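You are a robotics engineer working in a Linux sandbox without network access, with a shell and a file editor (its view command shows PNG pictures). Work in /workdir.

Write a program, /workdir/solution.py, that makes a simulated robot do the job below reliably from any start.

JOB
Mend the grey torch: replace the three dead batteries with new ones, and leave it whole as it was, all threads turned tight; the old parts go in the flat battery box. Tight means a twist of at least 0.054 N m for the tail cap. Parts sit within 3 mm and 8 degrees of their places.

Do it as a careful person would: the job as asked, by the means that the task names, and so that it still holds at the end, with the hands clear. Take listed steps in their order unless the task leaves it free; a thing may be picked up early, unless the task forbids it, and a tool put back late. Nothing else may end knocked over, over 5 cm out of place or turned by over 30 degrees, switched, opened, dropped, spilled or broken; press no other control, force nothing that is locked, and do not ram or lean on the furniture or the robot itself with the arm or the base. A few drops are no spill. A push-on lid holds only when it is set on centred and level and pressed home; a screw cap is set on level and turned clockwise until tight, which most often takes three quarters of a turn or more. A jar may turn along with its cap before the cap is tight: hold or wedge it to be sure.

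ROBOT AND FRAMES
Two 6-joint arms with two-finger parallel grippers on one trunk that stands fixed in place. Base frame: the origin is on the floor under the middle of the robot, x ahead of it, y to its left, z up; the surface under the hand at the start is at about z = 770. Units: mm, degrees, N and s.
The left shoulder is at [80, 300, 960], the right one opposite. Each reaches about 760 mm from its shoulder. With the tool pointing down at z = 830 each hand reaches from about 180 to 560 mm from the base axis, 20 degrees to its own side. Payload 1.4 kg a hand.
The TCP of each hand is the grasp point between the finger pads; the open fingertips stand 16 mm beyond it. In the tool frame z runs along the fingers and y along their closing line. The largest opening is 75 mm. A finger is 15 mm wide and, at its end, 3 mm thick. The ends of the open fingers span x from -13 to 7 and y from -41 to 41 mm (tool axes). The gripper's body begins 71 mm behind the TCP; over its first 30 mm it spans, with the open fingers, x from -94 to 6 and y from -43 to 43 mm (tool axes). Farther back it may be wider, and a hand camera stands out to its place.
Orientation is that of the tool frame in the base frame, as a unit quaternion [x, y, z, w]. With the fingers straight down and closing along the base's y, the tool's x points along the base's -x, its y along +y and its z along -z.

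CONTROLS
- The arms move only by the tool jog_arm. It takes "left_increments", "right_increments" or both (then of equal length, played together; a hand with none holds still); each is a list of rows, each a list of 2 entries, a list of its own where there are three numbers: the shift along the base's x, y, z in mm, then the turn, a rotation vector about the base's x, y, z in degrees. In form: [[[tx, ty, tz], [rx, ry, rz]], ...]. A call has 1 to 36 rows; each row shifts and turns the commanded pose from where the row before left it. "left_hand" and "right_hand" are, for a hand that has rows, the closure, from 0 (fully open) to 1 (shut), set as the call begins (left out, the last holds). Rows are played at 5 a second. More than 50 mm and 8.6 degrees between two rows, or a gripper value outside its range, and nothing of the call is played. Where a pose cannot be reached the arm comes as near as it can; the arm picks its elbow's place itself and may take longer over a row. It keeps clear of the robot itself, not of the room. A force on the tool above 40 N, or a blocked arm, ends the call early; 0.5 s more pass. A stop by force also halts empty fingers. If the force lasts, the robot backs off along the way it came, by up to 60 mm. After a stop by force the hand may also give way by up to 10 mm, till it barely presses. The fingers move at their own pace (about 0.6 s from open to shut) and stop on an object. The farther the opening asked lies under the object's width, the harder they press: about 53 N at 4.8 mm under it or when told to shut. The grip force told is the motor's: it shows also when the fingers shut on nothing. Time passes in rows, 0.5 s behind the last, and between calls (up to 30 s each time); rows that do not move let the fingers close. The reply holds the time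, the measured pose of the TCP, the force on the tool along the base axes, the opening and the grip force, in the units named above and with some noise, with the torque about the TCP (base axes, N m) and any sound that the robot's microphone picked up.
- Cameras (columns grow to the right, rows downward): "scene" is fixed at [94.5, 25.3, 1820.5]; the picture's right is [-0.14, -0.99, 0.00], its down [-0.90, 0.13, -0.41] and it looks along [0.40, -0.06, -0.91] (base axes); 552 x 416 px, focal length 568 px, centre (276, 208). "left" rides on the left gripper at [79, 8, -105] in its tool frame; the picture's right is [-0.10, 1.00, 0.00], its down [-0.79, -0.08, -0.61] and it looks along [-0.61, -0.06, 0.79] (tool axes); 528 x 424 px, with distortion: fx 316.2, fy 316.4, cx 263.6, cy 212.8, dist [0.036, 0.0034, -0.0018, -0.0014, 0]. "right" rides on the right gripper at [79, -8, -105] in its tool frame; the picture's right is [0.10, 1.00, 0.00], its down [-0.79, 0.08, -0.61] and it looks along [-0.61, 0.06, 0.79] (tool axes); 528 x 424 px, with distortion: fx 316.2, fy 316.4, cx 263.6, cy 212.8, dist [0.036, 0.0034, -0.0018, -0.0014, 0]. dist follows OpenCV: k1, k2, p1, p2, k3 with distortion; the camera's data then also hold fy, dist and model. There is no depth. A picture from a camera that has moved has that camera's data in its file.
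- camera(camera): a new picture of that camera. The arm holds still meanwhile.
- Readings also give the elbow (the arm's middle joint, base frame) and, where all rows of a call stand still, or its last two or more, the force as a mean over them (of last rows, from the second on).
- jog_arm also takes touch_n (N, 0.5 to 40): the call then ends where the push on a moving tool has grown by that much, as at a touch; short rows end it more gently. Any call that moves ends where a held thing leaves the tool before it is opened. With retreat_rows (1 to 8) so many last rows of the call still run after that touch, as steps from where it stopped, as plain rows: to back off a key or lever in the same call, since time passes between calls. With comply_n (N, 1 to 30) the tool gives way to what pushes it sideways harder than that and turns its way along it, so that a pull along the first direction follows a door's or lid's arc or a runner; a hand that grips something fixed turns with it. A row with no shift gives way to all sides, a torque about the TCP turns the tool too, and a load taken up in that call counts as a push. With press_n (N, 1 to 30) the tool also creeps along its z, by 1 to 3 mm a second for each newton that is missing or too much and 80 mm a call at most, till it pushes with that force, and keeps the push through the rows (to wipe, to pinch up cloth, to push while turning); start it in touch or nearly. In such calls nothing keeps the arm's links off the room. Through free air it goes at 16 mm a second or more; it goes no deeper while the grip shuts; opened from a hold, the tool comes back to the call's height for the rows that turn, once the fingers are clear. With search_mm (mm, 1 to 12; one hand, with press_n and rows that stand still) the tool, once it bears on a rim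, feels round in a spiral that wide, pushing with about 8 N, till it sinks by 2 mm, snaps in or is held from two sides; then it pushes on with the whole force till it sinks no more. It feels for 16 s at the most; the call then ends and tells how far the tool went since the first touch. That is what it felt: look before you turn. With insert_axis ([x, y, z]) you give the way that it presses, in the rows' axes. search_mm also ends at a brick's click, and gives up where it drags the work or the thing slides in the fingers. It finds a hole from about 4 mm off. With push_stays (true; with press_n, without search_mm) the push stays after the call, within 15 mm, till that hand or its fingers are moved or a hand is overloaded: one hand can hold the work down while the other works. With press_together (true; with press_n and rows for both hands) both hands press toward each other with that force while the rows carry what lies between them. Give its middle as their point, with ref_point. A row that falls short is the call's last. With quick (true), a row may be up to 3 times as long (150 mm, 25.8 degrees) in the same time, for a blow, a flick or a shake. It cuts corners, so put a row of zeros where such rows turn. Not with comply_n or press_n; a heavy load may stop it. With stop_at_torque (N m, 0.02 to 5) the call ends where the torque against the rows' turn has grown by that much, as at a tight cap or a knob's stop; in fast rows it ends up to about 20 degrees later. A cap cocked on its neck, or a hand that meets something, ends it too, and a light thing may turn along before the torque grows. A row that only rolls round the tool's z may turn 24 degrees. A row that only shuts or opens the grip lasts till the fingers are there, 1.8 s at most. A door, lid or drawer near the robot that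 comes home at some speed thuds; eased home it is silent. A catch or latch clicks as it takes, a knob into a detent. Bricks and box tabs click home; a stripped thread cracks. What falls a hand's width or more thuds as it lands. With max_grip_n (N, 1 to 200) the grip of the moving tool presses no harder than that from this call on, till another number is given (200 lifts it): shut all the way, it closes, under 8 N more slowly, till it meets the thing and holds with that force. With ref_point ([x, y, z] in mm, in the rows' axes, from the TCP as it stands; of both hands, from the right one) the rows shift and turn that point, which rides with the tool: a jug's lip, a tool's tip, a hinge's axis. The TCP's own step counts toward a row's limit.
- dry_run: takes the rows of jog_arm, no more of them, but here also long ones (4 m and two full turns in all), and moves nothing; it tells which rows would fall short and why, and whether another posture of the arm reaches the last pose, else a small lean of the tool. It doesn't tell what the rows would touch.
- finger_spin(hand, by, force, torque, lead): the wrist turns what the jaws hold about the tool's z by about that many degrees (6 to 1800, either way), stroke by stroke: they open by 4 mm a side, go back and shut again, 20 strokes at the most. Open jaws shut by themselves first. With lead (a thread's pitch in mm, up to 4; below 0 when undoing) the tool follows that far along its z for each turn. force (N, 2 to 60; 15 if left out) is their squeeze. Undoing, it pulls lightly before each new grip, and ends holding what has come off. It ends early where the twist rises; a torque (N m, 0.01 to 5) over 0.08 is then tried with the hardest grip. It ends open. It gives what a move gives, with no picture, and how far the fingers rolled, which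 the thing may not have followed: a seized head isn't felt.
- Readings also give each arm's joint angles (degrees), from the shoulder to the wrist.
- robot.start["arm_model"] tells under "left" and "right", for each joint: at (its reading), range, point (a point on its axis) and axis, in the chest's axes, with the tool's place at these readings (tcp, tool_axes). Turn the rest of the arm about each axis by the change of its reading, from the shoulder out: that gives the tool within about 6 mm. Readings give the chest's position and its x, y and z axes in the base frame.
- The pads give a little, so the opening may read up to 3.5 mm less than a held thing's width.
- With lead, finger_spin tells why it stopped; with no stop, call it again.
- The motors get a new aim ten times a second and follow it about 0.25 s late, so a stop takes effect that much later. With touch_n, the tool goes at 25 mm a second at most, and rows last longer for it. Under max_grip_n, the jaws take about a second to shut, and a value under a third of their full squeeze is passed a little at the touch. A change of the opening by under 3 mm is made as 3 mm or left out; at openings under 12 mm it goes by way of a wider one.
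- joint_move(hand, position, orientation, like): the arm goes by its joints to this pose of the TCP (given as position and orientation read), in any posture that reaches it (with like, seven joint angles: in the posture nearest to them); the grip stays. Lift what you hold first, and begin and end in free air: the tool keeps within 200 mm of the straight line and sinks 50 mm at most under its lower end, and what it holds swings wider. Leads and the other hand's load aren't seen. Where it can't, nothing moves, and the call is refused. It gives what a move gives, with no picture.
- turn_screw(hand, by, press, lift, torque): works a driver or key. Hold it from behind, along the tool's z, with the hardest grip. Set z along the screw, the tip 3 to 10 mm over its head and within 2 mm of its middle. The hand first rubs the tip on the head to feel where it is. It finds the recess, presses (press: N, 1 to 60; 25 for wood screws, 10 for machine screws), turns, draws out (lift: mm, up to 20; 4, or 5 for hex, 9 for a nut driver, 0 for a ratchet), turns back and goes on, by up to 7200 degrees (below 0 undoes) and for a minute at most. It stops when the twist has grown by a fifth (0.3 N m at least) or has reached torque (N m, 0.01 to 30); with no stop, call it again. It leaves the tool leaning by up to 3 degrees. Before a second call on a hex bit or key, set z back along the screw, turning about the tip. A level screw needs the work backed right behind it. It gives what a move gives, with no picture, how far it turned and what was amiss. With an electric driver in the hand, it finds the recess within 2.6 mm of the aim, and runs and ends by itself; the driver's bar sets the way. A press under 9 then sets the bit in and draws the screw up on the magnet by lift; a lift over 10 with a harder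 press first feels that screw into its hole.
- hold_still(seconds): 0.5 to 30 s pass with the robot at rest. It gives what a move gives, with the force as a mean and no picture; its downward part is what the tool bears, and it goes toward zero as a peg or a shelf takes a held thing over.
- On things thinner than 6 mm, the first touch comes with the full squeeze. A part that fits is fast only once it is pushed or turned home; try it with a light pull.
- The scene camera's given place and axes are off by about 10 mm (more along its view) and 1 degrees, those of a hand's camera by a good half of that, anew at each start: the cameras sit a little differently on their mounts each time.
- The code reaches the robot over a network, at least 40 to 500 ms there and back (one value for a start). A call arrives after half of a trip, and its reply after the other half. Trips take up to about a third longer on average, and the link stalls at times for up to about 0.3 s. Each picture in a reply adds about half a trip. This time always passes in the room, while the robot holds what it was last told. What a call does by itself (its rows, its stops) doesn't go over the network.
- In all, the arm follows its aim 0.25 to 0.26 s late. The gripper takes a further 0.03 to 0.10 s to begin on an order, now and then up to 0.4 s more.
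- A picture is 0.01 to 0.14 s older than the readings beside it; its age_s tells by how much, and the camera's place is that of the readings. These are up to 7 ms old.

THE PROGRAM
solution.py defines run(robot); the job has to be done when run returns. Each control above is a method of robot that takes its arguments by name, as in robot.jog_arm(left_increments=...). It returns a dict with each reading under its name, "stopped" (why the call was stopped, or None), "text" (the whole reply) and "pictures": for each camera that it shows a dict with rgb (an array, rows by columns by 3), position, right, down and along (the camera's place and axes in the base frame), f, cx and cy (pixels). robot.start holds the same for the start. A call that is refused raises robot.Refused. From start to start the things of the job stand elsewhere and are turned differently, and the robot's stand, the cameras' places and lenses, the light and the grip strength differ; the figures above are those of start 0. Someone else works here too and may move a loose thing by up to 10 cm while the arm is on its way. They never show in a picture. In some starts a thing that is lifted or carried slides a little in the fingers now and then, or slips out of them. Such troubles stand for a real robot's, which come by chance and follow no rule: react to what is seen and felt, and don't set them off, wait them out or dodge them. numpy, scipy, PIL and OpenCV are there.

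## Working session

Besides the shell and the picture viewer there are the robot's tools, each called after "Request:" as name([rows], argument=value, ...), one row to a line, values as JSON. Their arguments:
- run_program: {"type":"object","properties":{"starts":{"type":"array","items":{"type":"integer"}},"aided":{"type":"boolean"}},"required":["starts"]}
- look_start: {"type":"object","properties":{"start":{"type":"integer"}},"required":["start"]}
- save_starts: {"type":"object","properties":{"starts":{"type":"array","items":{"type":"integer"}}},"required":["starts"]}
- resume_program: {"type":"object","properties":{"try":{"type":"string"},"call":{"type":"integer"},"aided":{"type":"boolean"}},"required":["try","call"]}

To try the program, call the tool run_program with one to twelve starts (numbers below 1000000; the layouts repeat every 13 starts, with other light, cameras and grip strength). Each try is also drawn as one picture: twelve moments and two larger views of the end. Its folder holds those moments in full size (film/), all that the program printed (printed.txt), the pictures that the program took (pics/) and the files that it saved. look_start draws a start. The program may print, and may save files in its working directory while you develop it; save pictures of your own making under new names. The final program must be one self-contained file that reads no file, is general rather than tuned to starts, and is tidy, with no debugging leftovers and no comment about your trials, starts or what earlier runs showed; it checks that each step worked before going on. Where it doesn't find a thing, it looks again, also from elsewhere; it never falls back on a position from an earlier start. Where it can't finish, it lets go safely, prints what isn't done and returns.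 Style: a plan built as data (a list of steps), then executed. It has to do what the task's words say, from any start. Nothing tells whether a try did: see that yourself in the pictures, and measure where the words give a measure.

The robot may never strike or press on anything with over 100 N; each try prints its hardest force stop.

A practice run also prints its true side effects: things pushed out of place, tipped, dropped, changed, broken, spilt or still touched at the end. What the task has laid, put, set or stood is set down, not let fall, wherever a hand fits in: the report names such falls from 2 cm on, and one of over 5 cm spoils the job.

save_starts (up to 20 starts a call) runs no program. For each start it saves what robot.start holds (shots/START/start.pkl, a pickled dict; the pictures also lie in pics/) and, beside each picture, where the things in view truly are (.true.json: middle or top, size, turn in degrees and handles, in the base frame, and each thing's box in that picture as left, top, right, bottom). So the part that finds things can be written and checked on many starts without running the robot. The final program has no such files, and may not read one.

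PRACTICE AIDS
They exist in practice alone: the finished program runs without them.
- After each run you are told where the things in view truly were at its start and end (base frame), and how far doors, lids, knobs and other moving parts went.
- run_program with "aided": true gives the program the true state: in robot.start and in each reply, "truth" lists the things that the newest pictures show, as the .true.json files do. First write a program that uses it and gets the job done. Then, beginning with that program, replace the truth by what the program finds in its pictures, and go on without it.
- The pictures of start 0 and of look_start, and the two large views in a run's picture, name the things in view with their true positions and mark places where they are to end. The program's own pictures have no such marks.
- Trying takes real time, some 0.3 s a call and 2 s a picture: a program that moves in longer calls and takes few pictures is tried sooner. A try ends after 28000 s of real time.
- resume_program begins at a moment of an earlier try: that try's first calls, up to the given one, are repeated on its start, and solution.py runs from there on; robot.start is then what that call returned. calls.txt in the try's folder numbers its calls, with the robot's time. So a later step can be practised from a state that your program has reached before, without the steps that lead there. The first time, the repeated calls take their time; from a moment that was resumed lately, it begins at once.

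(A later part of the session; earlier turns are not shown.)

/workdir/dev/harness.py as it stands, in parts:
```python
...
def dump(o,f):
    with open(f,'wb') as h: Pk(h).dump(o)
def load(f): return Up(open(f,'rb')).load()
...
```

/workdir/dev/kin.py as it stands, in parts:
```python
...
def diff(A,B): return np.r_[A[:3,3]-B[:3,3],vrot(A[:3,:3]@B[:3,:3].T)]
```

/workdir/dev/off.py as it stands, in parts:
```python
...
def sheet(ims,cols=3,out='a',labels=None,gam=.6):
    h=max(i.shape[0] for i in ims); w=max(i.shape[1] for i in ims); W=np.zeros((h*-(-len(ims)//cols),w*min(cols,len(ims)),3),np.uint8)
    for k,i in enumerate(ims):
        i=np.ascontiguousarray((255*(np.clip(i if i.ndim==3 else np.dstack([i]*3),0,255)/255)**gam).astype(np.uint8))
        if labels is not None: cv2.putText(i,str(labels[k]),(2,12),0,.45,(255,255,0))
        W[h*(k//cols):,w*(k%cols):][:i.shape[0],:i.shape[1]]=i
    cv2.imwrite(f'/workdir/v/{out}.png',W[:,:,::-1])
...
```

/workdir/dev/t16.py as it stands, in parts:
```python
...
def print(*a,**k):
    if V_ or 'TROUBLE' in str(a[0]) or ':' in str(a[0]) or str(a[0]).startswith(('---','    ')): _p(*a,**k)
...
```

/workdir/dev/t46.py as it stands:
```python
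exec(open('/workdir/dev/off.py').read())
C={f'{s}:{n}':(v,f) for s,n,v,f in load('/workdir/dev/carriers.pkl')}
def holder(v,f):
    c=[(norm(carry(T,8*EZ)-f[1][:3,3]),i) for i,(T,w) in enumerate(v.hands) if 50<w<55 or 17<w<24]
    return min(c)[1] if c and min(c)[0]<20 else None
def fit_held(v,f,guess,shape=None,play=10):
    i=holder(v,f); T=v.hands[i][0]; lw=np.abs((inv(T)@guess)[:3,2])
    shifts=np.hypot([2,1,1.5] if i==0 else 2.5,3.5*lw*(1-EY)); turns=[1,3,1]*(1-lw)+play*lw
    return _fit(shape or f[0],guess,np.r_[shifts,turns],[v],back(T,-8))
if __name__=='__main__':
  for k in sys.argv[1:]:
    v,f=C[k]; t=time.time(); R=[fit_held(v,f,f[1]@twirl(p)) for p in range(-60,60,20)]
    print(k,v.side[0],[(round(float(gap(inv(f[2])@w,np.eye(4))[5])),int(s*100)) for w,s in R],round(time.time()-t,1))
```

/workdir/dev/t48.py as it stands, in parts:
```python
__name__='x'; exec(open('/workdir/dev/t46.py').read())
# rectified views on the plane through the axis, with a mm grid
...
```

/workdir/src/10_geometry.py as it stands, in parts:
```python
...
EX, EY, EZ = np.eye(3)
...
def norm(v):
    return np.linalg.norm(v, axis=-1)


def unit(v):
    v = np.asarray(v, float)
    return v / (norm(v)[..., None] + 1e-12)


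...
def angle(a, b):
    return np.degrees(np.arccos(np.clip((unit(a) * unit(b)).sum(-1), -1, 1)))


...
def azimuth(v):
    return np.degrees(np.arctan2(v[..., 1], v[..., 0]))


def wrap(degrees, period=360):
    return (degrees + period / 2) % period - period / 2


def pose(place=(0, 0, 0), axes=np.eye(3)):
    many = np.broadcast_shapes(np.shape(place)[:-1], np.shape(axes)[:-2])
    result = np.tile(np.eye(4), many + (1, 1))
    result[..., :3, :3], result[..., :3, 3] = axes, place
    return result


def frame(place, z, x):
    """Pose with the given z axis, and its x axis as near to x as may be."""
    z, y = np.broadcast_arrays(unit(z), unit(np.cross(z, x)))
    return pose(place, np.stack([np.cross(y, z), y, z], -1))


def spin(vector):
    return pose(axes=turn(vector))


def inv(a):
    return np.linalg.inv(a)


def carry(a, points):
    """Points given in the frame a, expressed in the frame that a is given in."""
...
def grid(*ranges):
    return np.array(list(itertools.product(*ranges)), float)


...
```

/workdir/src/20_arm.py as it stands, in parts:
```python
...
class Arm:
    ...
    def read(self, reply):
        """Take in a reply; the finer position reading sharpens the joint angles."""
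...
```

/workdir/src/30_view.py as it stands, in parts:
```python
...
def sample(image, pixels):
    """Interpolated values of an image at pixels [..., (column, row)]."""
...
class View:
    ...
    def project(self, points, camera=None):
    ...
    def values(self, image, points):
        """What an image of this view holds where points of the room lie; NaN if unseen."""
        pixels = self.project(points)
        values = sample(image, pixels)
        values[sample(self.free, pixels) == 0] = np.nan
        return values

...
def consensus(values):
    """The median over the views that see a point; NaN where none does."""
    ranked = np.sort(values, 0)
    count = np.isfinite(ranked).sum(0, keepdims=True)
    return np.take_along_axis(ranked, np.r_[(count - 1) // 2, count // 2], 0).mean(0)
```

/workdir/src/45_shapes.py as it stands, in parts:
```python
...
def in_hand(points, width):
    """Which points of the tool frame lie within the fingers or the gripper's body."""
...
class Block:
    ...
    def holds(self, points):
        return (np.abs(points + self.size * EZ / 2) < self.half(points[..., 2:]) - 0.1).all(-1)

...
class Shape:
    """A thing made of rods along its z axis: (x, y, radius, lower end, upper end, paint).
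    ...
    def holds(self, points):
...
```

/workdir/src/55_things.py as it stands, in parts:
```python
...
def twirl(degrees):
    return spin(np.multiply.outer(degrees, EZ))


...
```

View /workdir/v/a.png

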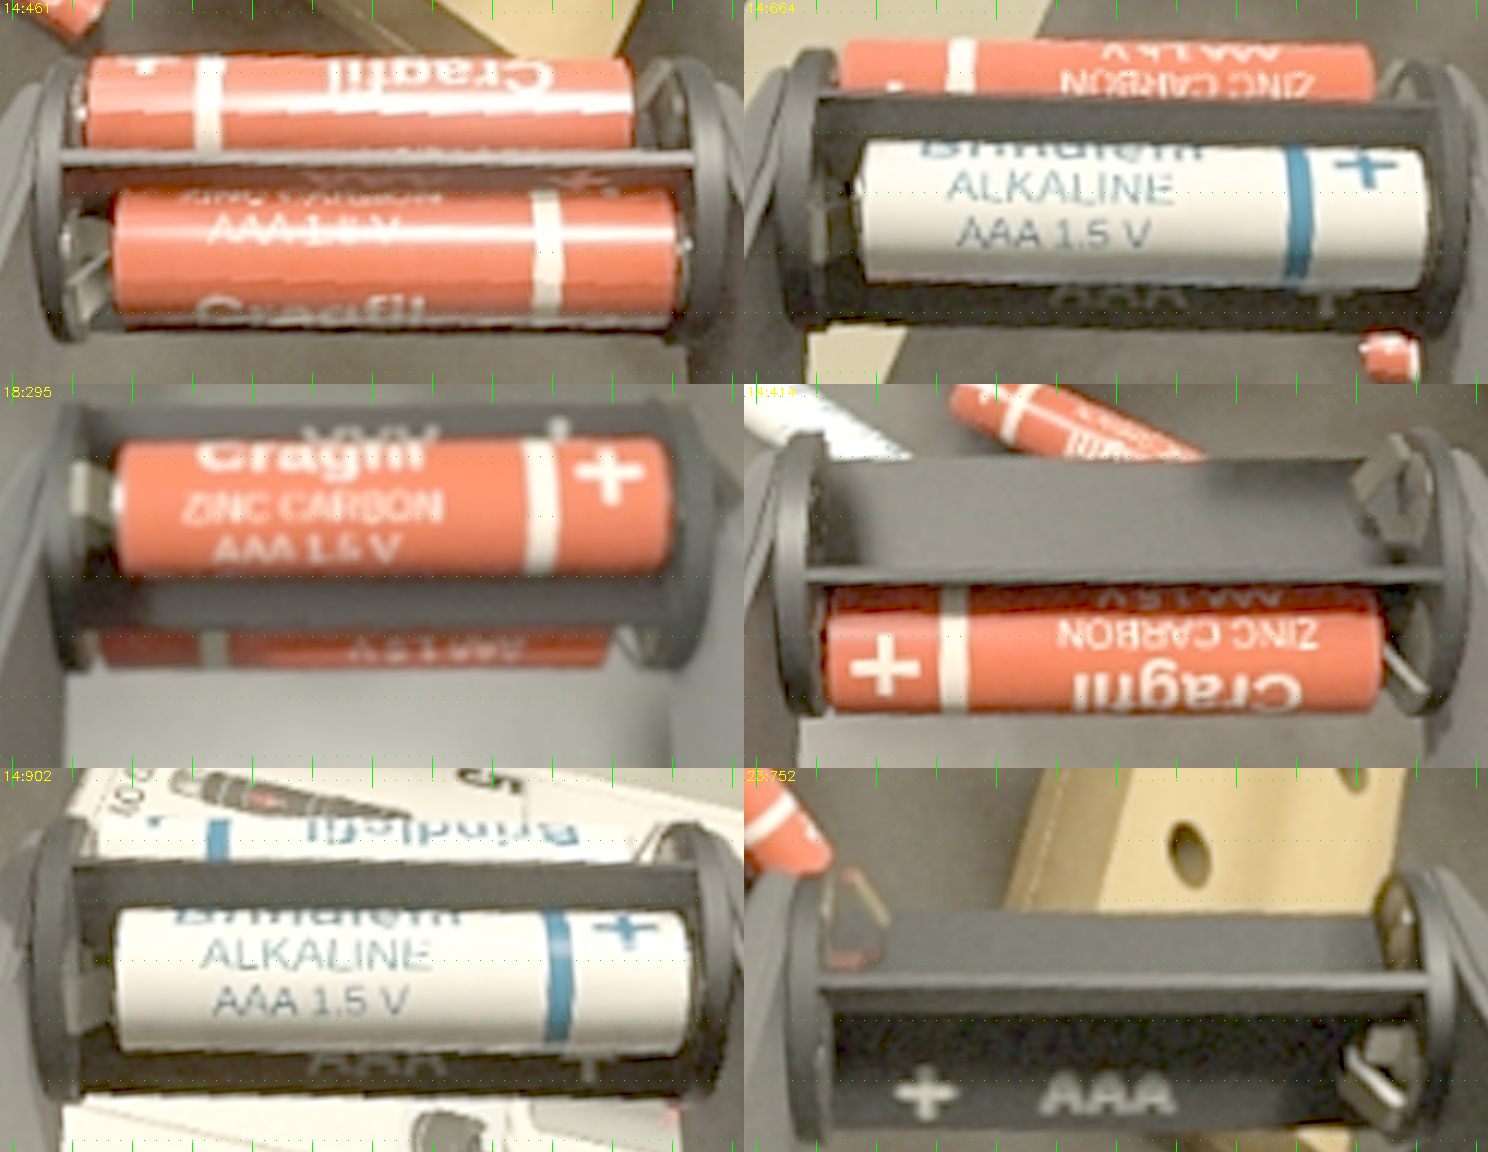

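```bash
cd /workdir; cat > dev/t49.py <<'E'
MAIN=__name__=='__main__'; __name__='x'; exec(open('/workdir/dev/t46.py').read())
import warnings; warnings.simplefilter('ignore')
ACROSS=np.arange(-20,20.1,.25)
def covered(v,points,shape,start=0.6):
    eye=v.camera[:3,3]; sight=points[...,None,:]+unit(eye-points)[...,None,:]*np.r_[start:25:1,25:100:3][:,None]; hid=np.zeros(sight.shape[:-1],bool)
    for T,w in v.hands: hid|=in_hand(carry(inv(T),sight),w)
    for o,pl in v.loads:
        if not o.fins: hid|=o.holds(carry(inv(pl),sight))
    return hid.any(-1)
def section(cells,phases,far):
    """labels [phase, s]: 0 none, 1..3 fins, 4 red, 5 white"""
    s=np.arange(-14,14.1,.25); way=unit(np.c_[0*s-far,s]); way=way[:,0]+1j*way[:,1]
    discs=[(c,5.2,{'red':4,'white':5}[p]) for c,p in cells]+[(r*np.exp(1j*np.radians(60+120*k)),.5,k+1) for k in range(3) for r in np.arange(0.5,11.1,.5)]
    c,r,lab=map(np.array,zip(*discs))
    rel=(c*np.exp(1j*np.radians(phases))[:,None,None]-far)/way[:,None]
    half=r*r-rel.imag**2; dist=np.where(half>0,rel.real-np.sqrt(np.abs(half)),np.inf)
    return np.where(np.isfinite(dist.min(-1)),lab[dist.argmin(-1)],0)
def bands(v,shape,where,phases,sig=2.5,psig=1e3,slopes=(0,),span=(-17,17),W=(1,.6,.12,.3),full=False):
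    eye=v.camera[:3,3]; F=frame(where[:3,3],where[:3,2],eye-where[:3,3]); far=carry(inv(F),eye)[0]; p0=azimuth((inv(F)@where)[:3,0])
    L=section([(x+1j*y,p) for x,y,_,_,_,p in shape.rods if p],p0+phases,far)
    cell,fin=L>3,(L>0)&(L<4); d=lambda a:np.diff(a.astype(float),axis=1,append=0)
    inner=d(cell)*(d(L>0)==0); outer=np.abs(d(L>0)); crease=(d(L)!=0)*(d(fin)==0)*fin
    best=[]
    for slope in slopes:
        G=F@spin(slope*EX); P=carry(G,grid([0],ACROSS,np.linspace(*span,24))).reshape(len(ACROSS),-1,3)
        c=v.values(v.tone-v.ground,P); c[covered(v,P,shape,2)]=np.nan; m=consensus(c.swapaxes(0,1)); m[np.isfinite(c[...,0]).sum(1)<4]=np.nan
        step=np.roll(m,-3,0)-np.roll(m,2,0); soft=lambda x,k:np.sign(x)*np.log1p(np.abs(x)/k)
        rise=soft(step[:,0],.25); edge=soft(norm(step),.15); red=np.clip((m[:,0]-m[:,1]-.3)/.2,-1,1)
        tot=0
        for T,f in (inner,W[0]*rise),(np.abs(inner),-.45*W[0]+0*rise),(outer,W[1]*(edge-.5)),(crease,W[3]*(edge-.5)),((L==4)*1.-(L==5)-.7*(L==0),W[2]*red/4+W[2]/8):
            tot=tot+T@np.lib.stride_tricks.sliding_window_view(np.nan_to_num(f),L.shape[1]).T
        sh=np.arange(-6,6.1,.25); tot=tot-.15*(sh/sig)**2-.15*(phases[:,None]/psig)**2-.15*(slope/3)**2
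        i,j=np.unravel_index(tot.argmax(),tot.shape); best.append((tot[i,j],G@pose(sh[j]*EY)@twirl(p0+phases[i]),phases[i],sh[j],slope,tot.max(1),L[i]))
    return max(best,key=lambda b:b[0])
def picture(v,r):
    W=r[1]; F=frame(W[:3,3],W[:3,2],v.camera[:3,3]-W[:3,3]); P=carry(F,grid([0],np.arange(-18,18,1/6),np.arange(-17,17,.5))).reshape(216,-1,3)
    im=sample(v.rgb,v.project(P)).swapaxes(0,1); col=np.uint8([[0,60,0],[30,30,30],[60,60,60],[0,0,0],[255,0,0],[255,255,255]])[np.pad(r[6],16)]
    g=np.full((50,216,3),255,np.uint8); cv2.polylines(g,[np.c_[np.linspace(0,215,len(r[5])),2+(r[5].max()-r[5])*12].astype(np.int32)],False,0); g[:,108]=(0,0,255); g[14,::4]=0
    return np.pad(np.vstack([im,cv2.resize(col[None],(216,12),interpolation=0),g]),((0,3),(0,4),(0,0)))
def start(v,f):
    i=holder(v,f); T=v.hands[i][0]; g=inv(T)@f[1]; return f[1],i==0
if MAIN:
    ims=[];Lb=[]
    for k in sys.argv[1:]:
        v,f=C[k]; t=time.time(); W,own=start(v,f); r=bands(v,f[0],W,np.arange(-180,180,4),2.5,1e3,(-1,0,1) if own else (-4,-2,0,2,4)); ims.append(picture(v,r)); Lb.append(f'{k}{v.side[0]} {r[0]:.1f} {r[2]} {r[3]:.1f}')
    print(time.time()-t); sheet(ims,7,labels=Lb,gam=.55)
E
python3 dev/t49.py 18:250 18:274 18:283 18:295 18:302 14:241 14:258 14:268 14:285 14:291 14:377 14:379 14:385 17:312 17:335 17:346 17:451 20:294 20:321 20:329 20:420 20:428 21:276 21:294 21:392 21:394 21:439 21:452 21:473 21:478 21:494 21:502 13:403 25:273 25:364
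```

```text
0.08467841148376465
```

View /workdir/v/a.png

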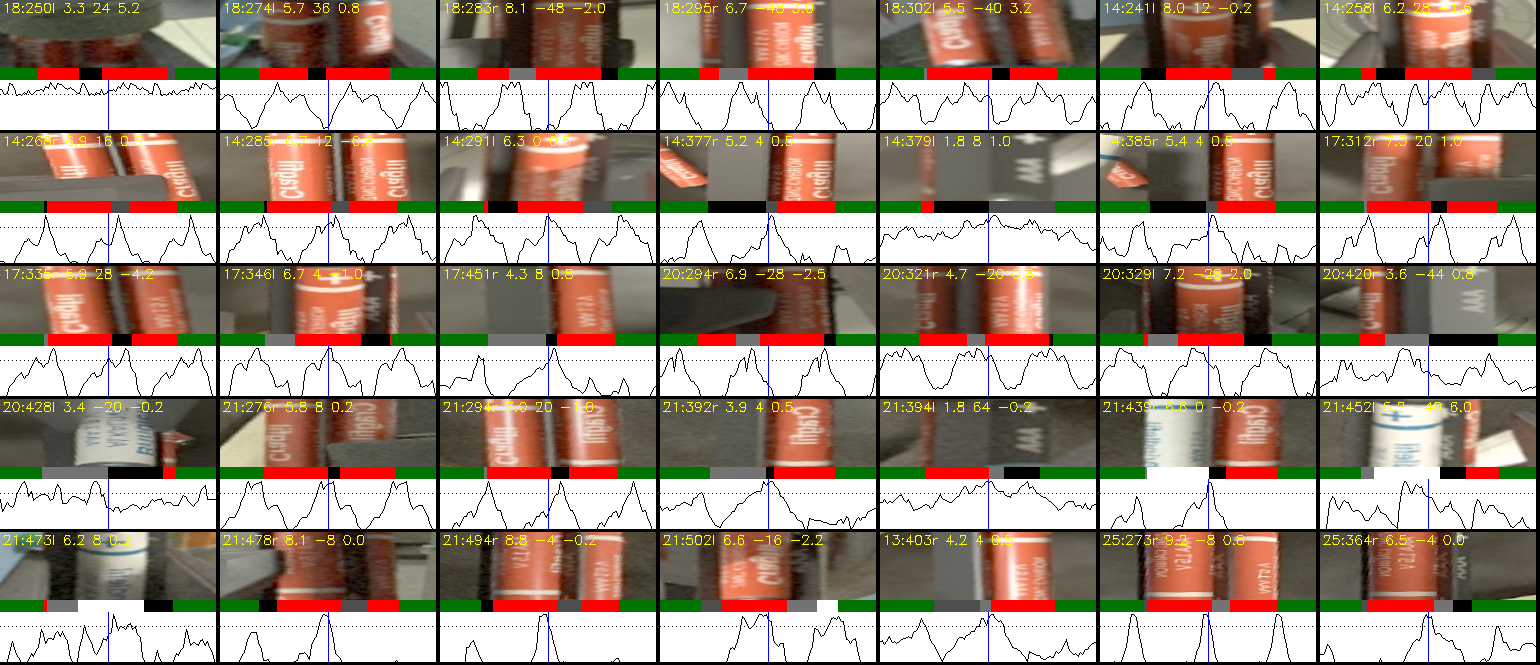

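```bash
cd /workdir; python3 - <<'E'
s=open('/workdir/dev/t49.py').read()
s=s.replace("(c,5.2,{","(c*1.07,4.8,{").replace(",.5,k+1) for k in range(3) for r in np.arange(0.5,11.1,.5)]",",.55,k+1-.5*(r>10.9)) for k in range(3) for r in np.arange(0.5,11.1,.5)]").replace("[np.pad(r[6],16)]","[np.pad(np.ceil(r[6]).astype(int),16)]")
open('/workdir/dev/t49.py','w').write(s)
E
cat > dev/t50.py <<'E'
__name__='x'; exec(open('/workdir/dev/t49.py').read())
last=None
for k,(v,f) in C.items():
    s,n=k.split(':'); n=int(n)
    if n>{'13':404,'14':386,'17':463,'18':380,'20':432,'21':999,'23':379,'25':376}[s] or holder(v,f) is None: continue
    W,own=start(v,f); T,w=v.hands[holder(v,f)]
    r=bands(v,f[0],W,np.arange(-60,60,3),2.5,1e3,(-3,-1.5,0,1.5,3) if own else (-6,-4,-2,0,2,4,6))
    g=inv(T)@r[1]; x=g[:3,0]; ph=np.degrees(np.arctan2(x[2],x[0]) if w>40 else np.arctan2(x[1],-x[2]))
    if last!=(s,w>40): print('\n',s,'ends' if w>40 else 'waist',end=': ')
    last=(s,w>40); print(f'{n}{v.side[0]} {wrap(ph-(25 if w>40 else 0),120):.0f} ({r[0]:.0f})',end='  ')
E
python3 dev/t50.py
```

```text
 13 waist: 255l -39 (9)  274l -54 (6)  277r -43 (9)  280r -52 (8)  282r -49 (9)  
 13 ends: 295r -20 (8)  298l -17 (7)  302l -8 (7)  390r -14 (6)  393l -3 (3)  399l -3 (3)  403r -9 (6)  404l -6 (3)  
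 14 waist: 241l 6 (8)  258l -9 (6)  261r -16 (8)  266r -10 (7)  268r -16 (8)  
 14 ends: 285r -19 (9)  288l -21 (4)  291l -18 (6)  377r -21 (6)  379l -25 (2)  382l -22 (3)  385r -22 (6)  386l -23 (3)  
 17 waist: 277l -59 (8)  302l -35 (7)  305r -59 (7)  307r 43 (7)  312r -50 (8)  
 17 ends: 335r -35 (8)  338l -29 (6)  346l -14 (6)  451r -20 (5)  453l -14 (3)  458l -23 (3)  462r -29 (5)  463l -17 (3)  
 18 waist: 250l 32 (4)  274l 49 (5)  277r 53 (8)  280r 50 (8)  283r -46 (8)  
 18 ends: 295r 57 (7)  298l -55 (7)  302l -55 (7)  324r 53 (7)  327l -58 (7)  345r 56 (6)  348l -57 (7)  351l -57 (7)  370r 42 (6)  373l -54 (8)  376l -54 (8)  
 20 waist: 260l -37 (7)  284l -30 (8)  287r -57 (8)  291r -27 (7)  294r -33 (8)  
 20 ends: 321r -23 (6)  324l -39 (8)  329l -33 (7)  420r -42 (4)  422l -40 (4)  428l -43 (4)  431r -46 (4)  432l -41 (4)  
 21 waist: 245l -32 (6)  262l 50 (8)  265r -55 (7)  267r -52 (8)  276r -46 (7)  
 21 ends: 294r -33 (7)  297l -9 (6)  301l -9 (8)  392r -12 (5)  394l -17 (2)  399l -11 (4)  404r -14 (6)  405l -11 (3)  420r -5 (5)  434r -25 (6)  439r -29 (7)  442l -8 (5)  444l -11 (5)  452l 7 (5)  
 21 waist: 473l 52 (6)  476r 1 (8)  478r 4 (8)  480r 7 (9)  
 21 ends: 494r 1 (9)  497l -34 (6)  502l -37 (7)  
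 23 waist: 236l 2 (8)  258l 3 (7)  261r 9 (7)  264r -6 (8)  267r -3 (6)  
 23 ends: 281r -1 (8)  284l 5 (6)  289l 20 (7)  369r 5 (7)  371l 13 (5)  375l 10 (4)  378r 1 (7)  379l 11 (4)  
 25 waist: 228l -1 (9)  248l -1 (9)  251r 5 (8)  254r 2 (9)  256r 2 (9)  
 25 ends: 273r -3 (9)  276l -16 (6)  280l 2 (7)  364r -1 (7)  367l 10 (3)  371l -5 (3)  375r -2 (7)  376l 7 (5)  
```

```bash
cd /workdir; cat > dev/t51.py <<'E'
__name__='x'; exec(open('/workdir/dev/t49.py').read())
ims=[];Lb=[]
for k in sys.argv[1:]:
    v,f=C[k]; W,own=start(v,f); r=bands(v,f[0],W,np.arange(-60,60,3),2.5,1e3,(-3,-1.5,0,1.5,3) if own else (-6,-4,-2,0,2,4,6))
    W=r[1]; F=frame(W[:3,3],W[:3,2],v.camera[:3,3]-W[:3,3]); P=carry(F,grid([0],np.arange(-18,18,1/7),np.arange(-34,34,1/5))).reshape(252,-1,3)
    im=cv2.remap(v.rgb,np.float32(v.project(P)),None,cv2.INTER_CUBIC).swapaxes(0,1); col=np.uint8([[0,60,0],[30,30,30],[60,60,60],[0,0,0],[255,0,0],[255,255,255]])[np.pad(np.ceil(r[6]).astype(int),16)]; col[np.pad(r[6]%1>0,16)]=(0,255,255)
    ims.append(np.pad(np.vstack([im,cv2.resize(col[None],(252,12),interpolation=0)]),((0,3),(0,4),(0,0)))); Lb.append(f'{k}{v.side[0]} ph{wrap(azimuth((inv(F)@W)[:3,0]),120):.0f} sh{r[3]:.1f} sl{r[4]}')
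sheet(ims,6,labels=Lb,gam=.5)
E
python3 dev/t51.py 21:294 21:297 21:301 21:494 21:497 21:502 23:281 23:289 25:276 17:335 17:338 17:346 21:473 21:476 20:287 20:291 17:302 17:307
```

```text
(no output)
```

View /workdir/v/a.png

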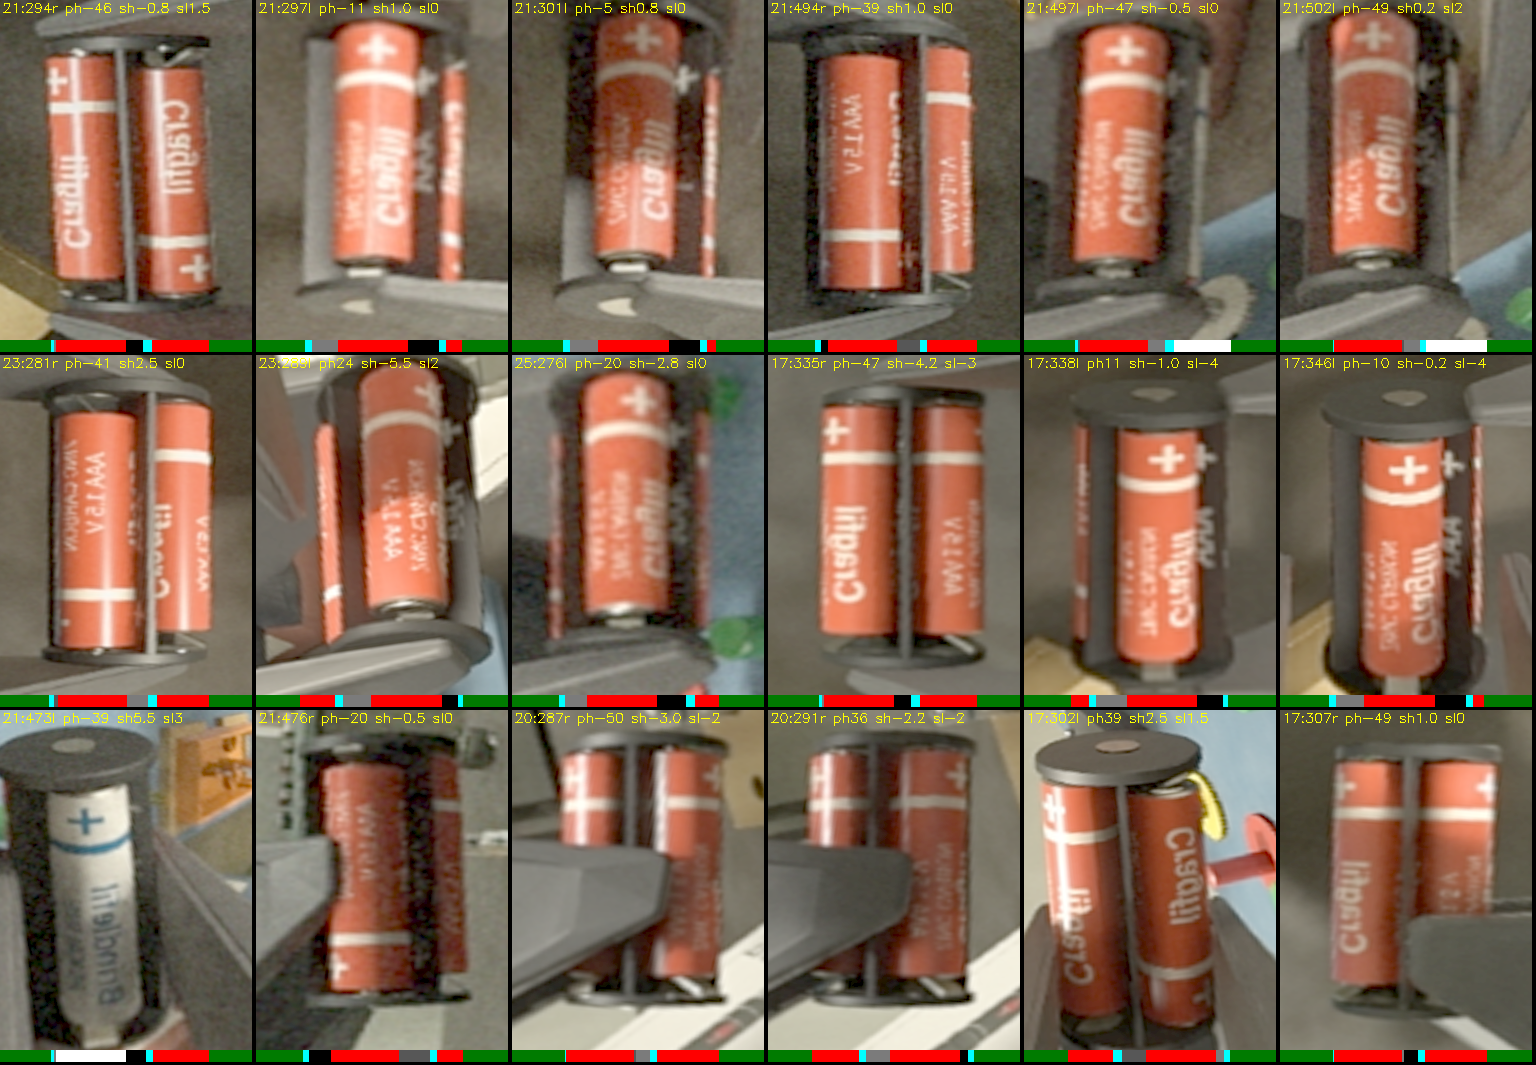

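```bash
cd /workdir; cat > dev/t52.py <<'E'
__name__='x'; exec(open('/workdir/dev/t49.py').read())
S=np.arange(-15,15.1,.4); ACROSS=np.arange(-21,21.1,.4); SH=np.arange(-6,6.1,.4)
def section(cells,phases,far):
    way=S*1j-far; way/=abs(way)
    discs=[(c,5.25,{'red':4,'white':5}[p]+.1*k) for k,(c,p) in enumerate(cells)]+[(r*np.exp(1j*np.radians(60+120*k)),.6,(2 if r>10.9 else 1)+.1*k) for k in range(3) for r in np.arange(0.5,11.1,.5)]
    c,r,lab=map(np.array,zip(*discs))
    rel=(c*np.exp(1j*np.radians(phases))[:,None,None]-far)/way[:,None]
    half=r*r-rel.imag**2; dist=np.where(half>0,rel.real-np.sqrt(np.abs(half)),1e3); d=dist.min(-1)
    return np.where(d<1e3,lab[dist.argmin(-1)],.1*(S>0)),np.maximum(11.8-abs(far+d*way),0)
# per kind (none, fin, rim, -, red, white): mean, slope with depth, sd of level, sd of texture
H=dict(R=np.array([[-.6,0,.7,.45],[-1.1,-.04,.4,.3],[-.9,0,.35,.2],[0,0,1,1],[0,-.12,.2,.35],[0,-.12,.2,.35]]),
       red=np.array([[0,0,.12,.1],[.2,.02,.25,.2],[.1,0,.15,.1],[0,0,1,1],[.8,.04,.1,.35],[-.05,0,.06,.08]]),ell=8,noise=(.03,.03),blur=1.1)
def profile(v,shape,G,span):
    P=carry(G,grid([0],ACROSS,np.linspace(*span,24))).reshape(len(ACROSS),-1,3)
    c=v.values(v.tone-v.ground,P); c[covered(v,P,shape,2)]=np.nan; c=np.stack([c[...,0],c[...,0]-c[...,1]],-1); m=consensus(c.swapaxes(0,1)); ok=np.isfinite(c[...,0]).sum(1)>3
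    return np.array([np.interp(ACROSS,ACROSS[ok],x[ok]) for x in m.T]) if ok.any() else np.zeros(m.T.shape),ok
def models(L,deep,H):
    kind=L.astype(int); same=L[:,:,None]==L[:,None]; B=gaussian_filter1d(np.eye(len(S)),H['blur'],0); out=[]
    for j,(ch,common) in enumerate((('R',1),('red',.003))):
        mean,slope,level,tex=np.moveaxis(H[ch][kind],-1,0)
        K=same*(level[...,None]**2+tex[...,None]**2*np.exp(-abs(S-S[:,None])/H['ell']))+common
        Wt=inv(np.linalg.cholesky(B@K@B.T+H['noise'][j]**2*np.eye(len(S)))); out.append(((mean+slope*deep)@B.T,Wt))
    return out
NU=4
def loglik(M,Y):
    return sum(np.log(np.einsum('pii->pi',Wt)).sum(1)[:,None]-(NU+1)/2*np.log1p(((y-mu[:,None])@Wt.swapaxes(1,2))**2/NU).sum(2) for (mu,Wt),y in zip(M,Y))
def bands(v,shape,where,phases,sig=2.5,psig=1e3,slopes=(0,),span=(-17,17)):
    eye=v.camera[:3,3]; F=frame(where[:3,3],where[:3,2],eye-where[:3,3]); far=carry(inv(F),eye)[0]; p0=azimuth((inv(F)@where)[:3,0])
    L,deep=section([(x+1j*y,p) for x,y,_,_,_,p in shape.rods if p],p0+phases,far); M=models(L,deep,H)
    c=[]
    for slope in slopes:
        G=F@spin(slope*EX); y,ok=profile(v,shape,G,span); c.append(((np.diff(y)**2).sum(),slope,G,y))
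    _,slope,G,y=max(c,key=lambda x:x[0]); Y=np.lib.stride_tricks.sliding_window_view(y,len(S),1)
    tot=loglik(M,Y)-(SH/sig)**2-(phases[:,None]/psig)**2
    i,j=np.unravel_index(tot.argmax(),tot.shape); k=L[i].astype(int); show=np.array([0,1,.5,0,4,5])[k][np.round((np.arange(-14,14.1,.25)+15)/.4).astype(int)]
    return tot[i,j]/100,G@pose(SH[j]*EY)@twirl(p0+phases[i]),phases[i],SH[j],slope,tot.max(1)/10,show,(L[i],deep[i],Y[:,j])
E
sed -i "s#dev/t49.py#dev/t52.py#" dev/t50.py dev/t51.py; sed -i 's/ ({r\[0\]:.0f})//' dev/t50.py; export OMP_NUM_THREADS=1; time python3 dev/t50.py
```

```text
 13 waist: 255l -39  274l -45  277r -46  280r -43  282r -40  
 13 ends: 295r -14  298l -47  302l -41  390r -8  393l -0  399l -3  403r -9  404l -9  
 14 waist: 241l 15  258l 3  261r -4  266r -1  268r -4  
 14 ends: 285r -16  288l -24  291l -27  377r -27  379l -28  382l -52  385r 8  386l 43  
 17 waist: 277l -53  302l 58  305r 49  307r 58  312r 58  
 17 ends: 335r -26  338l -26  346l 16  451r -17  453l -14  458l -56  462r -23  463l -20  
 18 waist: 250l 2  274l 55  277r 47  280r 56  283r -4  
 18 ends: 295r -60  298l -22  302l -22  324r -40  327l -25  345r -49  348l -24  351l -27  370r 42  373l 33  376l 27  
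 20 waist: 260l 56  284l 54  287r 21  291r 30  294r -36  
 20 ends: 321r -41  324l -48  329l -39  420r -39  422l -49  428l -43  431r -40  432l 49  
 21 waist: 245l -44  262l -58  265r 38  267r -49  276r -46  
 21 ends: 294r -15  297l -6  301l 48  392r -15  394l -17  399l -32  404r -11  405l -8  420r -11  434r 32  439r -23  442l 22  444l 28  452l 28  
 21 waist: 473l 40  476r 49  478r 43  480r 1  
 21 ends: 494r 4  497l -49  502l -46  
 23 waist: 236l -49  258l 0  261r 0  264r 48  267r 18  
 23 ends: 281r -7  284l 53  289l 44  369r -34  371l 10  375l -47  378r 1  379l -52  
 25 waist: 228l 41  248l 5  251r 5  254r -4  256r 32  
 25 ends: 273r 0  276l 50  280l 53  364r 2  367l -5  371l -8  375r 1  376l -17  
real	0m12.999s
user	0m10.962s
sys	0m1.996s
```

```bash
cd /workdir; cat > dev/t53.py <<'E'
MAIN53=__name__=='__main__'; __name__='x'; exec(open('/workdir/dev/t49.py').read())
SH=np.arange(-6,6.1,.25)
def feats(v,shape,G,span=(-17,17)):
    P=carry(G,grid([0],ACROSS,np.linspace(*span,24))).reshape(len(ACROSS),-1,3)
    c=v.values(v.tone-v.ground,P); c[covered(v,P,shape,2)]=np.nan; m=consensus(c.swapaxes(0,1)); m[np.isfinite(c[...,0]).sum(1)<4]=np.nan
    step=np.roll(m,-3,0)-np.roll(m,2,0); R=m[:,0]; red=m[:,0]-m[:,1]; top=np.nanpercentile(R[32:-32],90)
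    return dict(rise=np.arcsinh(step[:,0]/.25),drd=np.arcsinh((step[:,0]-step[:,1])/.2),edge=np.arcsinh(norm(step)/.15),red=np.clip(red/.6,0,1),rel=np.clip(R-top,-2,.2),
        lit=np.clip(m[:,2],-1,1.5),dent=np.arcsinh((np.roll(red,5)+np.roll(red,-5)-2*red)/.3),line=np.arcsinh((np.roll(m[:,2],4)+np.roll(m[:,2],-4)-2*m[:,2])/.3),one=1+0*R),np.nansum(step**2)
def maps(L):
    cell,fin=L>3,(L>0)&(L<4); d=lambda a:np.diff(a.astype(float),axis=1,append=0); out=d(L>0); rim=L%1>0
    near=cv2.dilate(np.abs(out),np.ones((1,7)))>0; inner=d(cell)*~near
    return dict(inner=inner,ainner=abs(inner),dred=d(L==4),ocell=d(cell)*near,outer=abs(out),crease=(d(np.ceil(L))!=0)*(d(fin)==0)*fin,Red=(L==4)/10,White=(L==5)/10,Fin=fin/10,Rim=rim*~near/4)
PAIRS=[p.split('*') for p in 'inner*rise ainner*one dred*drd ocell*rise outer*edge crease*edge crease*one Red*red Red*rel Red*one White*red White*rel White*lit White*one Fin*red Fin*rel Fin*lit Fin*edge Fin*one Rim*dent Rim*line'.split()]
def table(v,shape,where,phases,slopes):
    eye=v.camera[:3,3]; F=frame(where[:3,3],where[:3,2],eye-where[:3,3]); far=carry(inv(F),eye)[0]; p0=azimuth((inv(F)@where)[:3,0])
    L=section([(x+1j*y,p) for x,y,_,_,_,p in shape.rods if p],p0+phases,far); M=maps(L)
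    slope,(f,_)=max(((s,feats(v,shape,F@spin(s*EX))) for s in slopes),key=lambda x:x[1][1])
    return np.float32([M[a]@np.lib.stride_tricks.sliding_window_view(np.nan_to_num(f[b]),L.shape[1]).T for a,b in PAIRS]),F@spin(slope*EX),p0,L,slope
def absphase(v,f,W):
    T,w=v.hands[holder(v,f)]; x=(inv(T)@W)[...,:3,0]; return wrap(np.degrees(np.arctan2(x[...,2],x[...,0]))-25 if w>40 else np.degrees(np.arctan2(x[...,1],-x[...,2])),120)
def slopes(own): return (-3,-1.5,0,1.5,3) if own else (-6,-4,-2,0,2,4,6)
def true_shape(k):
    s,n=k.split(':'); sh=C[k][1][0]
    if s=='14' and int(n)>413: return Shape(*[r for r in sh.rods if not(r[5] and r[0]>6)],fins=sh.fins)
    return sh
LAB={'13':[(255,-40),(282,-46),(302,-14),(404,-6)],'14':[(241,8),(268,-5),(291,-18),(386,-23)],'17':[(312,58),(346,-22),(463,-18)],'18':[(250,None),(283,55),(376,-58)],'20':[(294,-40),(432,-39)],
 '21':[(245,-40),(276,-50),(405,-13),(420,None),(452,-15),(480,4),(502,0)],'23':[(267,2),(379,6)],'25':[(256,2),(376,0)]}
exec(open('/workdir/dev/lab2.py').read())
def label(k): s,n=k.split(':'); return next((p for m,p in LAB[s] if int(n)<=m),None)
PH=np.arange(-60,60,3)
if MAIN53:
    D={}
    for k,(v,f) in C.items():
        if holder(v,f) is None or (label(k) is None and k[:2]!='14'): continue
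        W,own=start(v,f); X,G,p0,L,_=table(v,true_shape(k),W,PH,slopes(own)); D[k]=(X,absphase(v,f,G@twirl(p0+PH)),label(k),v.side[0],v.hands[holder(v,f)][1]>40)
    pickle.dump((PAIRS,D),open('/workdir/dev/tab.pkl','wb'))
E
touch dev/lab2.py; cat > dev/t54.py <<'E'
import pickle,sys,numpy as np
from scipy.optimize import minimize
from scipy.special import logsumexp as lse
PAIRS,D=pickle.load(open('/workdir/dev/tab.pkl','rb')); SH=np.arange(-6,6.1,.25); wrap=lambda d:(d+60)%120-60
use=[i for i,p in enumerate(PAIRS) if '*'.join(p) not in sys.argv[1:]]; T=[d for d in D.values() if d[2] is not None]
X=np.array([d[0][use] for d in T]); pr=-.5*(SH/2.5)**2; lab=np.array([-.5*(wrap(d[1]-d[2])/4)**2 for d in T])[...,None]
def f(w):
    s=np.einsum('k,nkps->nps',np.float32(w),X)+pr; a=lse(s,(1,2),keepdims=True); b=lse(s+lab,(1,2),keepdims=True)
    return (a-b).sum()+.7*w@w,np.einsum('nps,nkps->k',np.float32(np.exp(s-a)-np.exp(s+lab-b)),X)+1.4*w
w0=np.array([{'inner*rise':1,'outer*edge':.6,'Red*red':.5}.get('*'.join(PAIRS[i]),0.) for i in use]); r=minimize(f,w0,jac=True,method='L-BFGS-B'); w=r.x
print(round(r.fun,1),{'*'.join(PAIRS[i]):round(float(x),2) for i,x in zip(use,w)}); E=[];last=None
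for k,(x,ph,l,side,ends) in D.items():
    s=lse(np.einsum('k,kps->ps',w,x[use])+pr,1); p=np.exp(s-s.max()); z=(p*np.exp(3j*np.radians(ph))).sum()/p.sum(); e=np.degrees(np.angle(z))/3; sd=np.degrees(np.sqrt(-2*np.log(abs(z))))/3
    if l is not None: E.append(wrap(e-l))
    if l is None or abs(E[-1])>9:
        if (k[:2],ends)!=last: print('\n',k[:2],'ends' if ends else 'waist',end=': ')
        last=(k[:2],ends); print(f'{k[3:]}{side} {e:.0f}±{sd:.0f}'+('' if l is None else f'[{l}]'),end='  ')
print('\nrms',np.sqrt(np.mean(np.square(E))),len(E))
E
export OMP_NUM_THREADS=1; time python3 dev/t53.py; python3 dev/t54.py
```

```text
113.4 {'inner*rise': 1.28, 'ainner*one': -1.29, 'dred*drd': 0.41, 'ocell*rise': 0.48, 'outer*edge': 1.83, 'crease*edge': 0.55, 'crease*one': -0.8, 'Red*red': 2.1, 'Red*rel': 0.52, 'Red*one': -1.37, 'White*red': -0.01, 'White*rel': 0.42, 'White*lit': 0.14, 'White*one': -0.21, 'Fin*red': -0.83, 'Fin*rel': 0.12, 'Fin*lit': -0.53, 'Fin*edge': 0.36, 'Fin*one': -0.61, 'Rim*dent': 0.04, 'Rim*line': -0.74}

 14 ends: 399r -17±7  414r -19±5  417r -19±3  420l -26±12  422l -29±11  424l -18±12  
 14 waist: 436l 2±8  440r 2±8  443r 1±6  449r 10±17  
 14 ends: 461r -4±5  464l -34±17  467l -19±13  533r -2±5  535l -33±14  539l -22±14  543r -1±5  544l -33±9  557r -5±8  565r -2±7  567l -32±25  571l -15±23  576r -1±6  577l -32±12  589r -6±11  602r 2±7  617r 4±10  623r 7±19  626l 53±14  628l 35±19  630l 22±17  
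 14 waist: 643l 2±20  646r 15±15  648r 3±11  652r 2±12  
 14 ends: 664r 21±14  667l -21±14  672l 9±32  749r 34±23  751l 27±24  755l 9±32  759r 33±24  760l 17±25  775r 32±21  785r 45±20  787l 9±23  790l 3±23  794r 46±19  795l 26±16  808r 43±15  813r 35±22  815l 10±28  817l -5±14  820r 36±21  821l -6±16  829r -59±27  835r 32±23  837l 15±32  841l -3±19  844r 35±22  845l -1±22  859r 39±27  874r 38±21  885r 31±22  898r 33±22  902r 58±9  905l -14±9  908l -7±15  910l -9±11  
 14 waist: 920l -16±18  957r 6±12  958l -23±13  
 18 ends: 370r 42±5[-58]  373l 51±6[-58]  376l 52±9[-58]  
 20 waist: 294r -20±11[-40]  
 20 ends: 428l -49±18[-39]  431r -50±21[-39]  
 21 waist: 265r 59±7[-50]  
 23 waist: 264r -8±7[2]  
 23 ends: 369r -4±8[6]  371l 15±7[6]  
 25 waist: 228l -11±9[2]  
 25 ends: 371l -13±7[0]  
rms 5.580765823107857 118
real	0m23.949s
user	0m19.916s
sys	0m3.971s
```

```bash
cd /workdir; sed -i "s#dev/t52.py#dev/t49.py#" dev/t50.py dev/t51.py; python3 dev/t51.py 14:464 14:467 14:535 14:571 14:617 14:626 14:667 14:672 14:749 14:751 14:905 14:910
```

```text
(no output)
```

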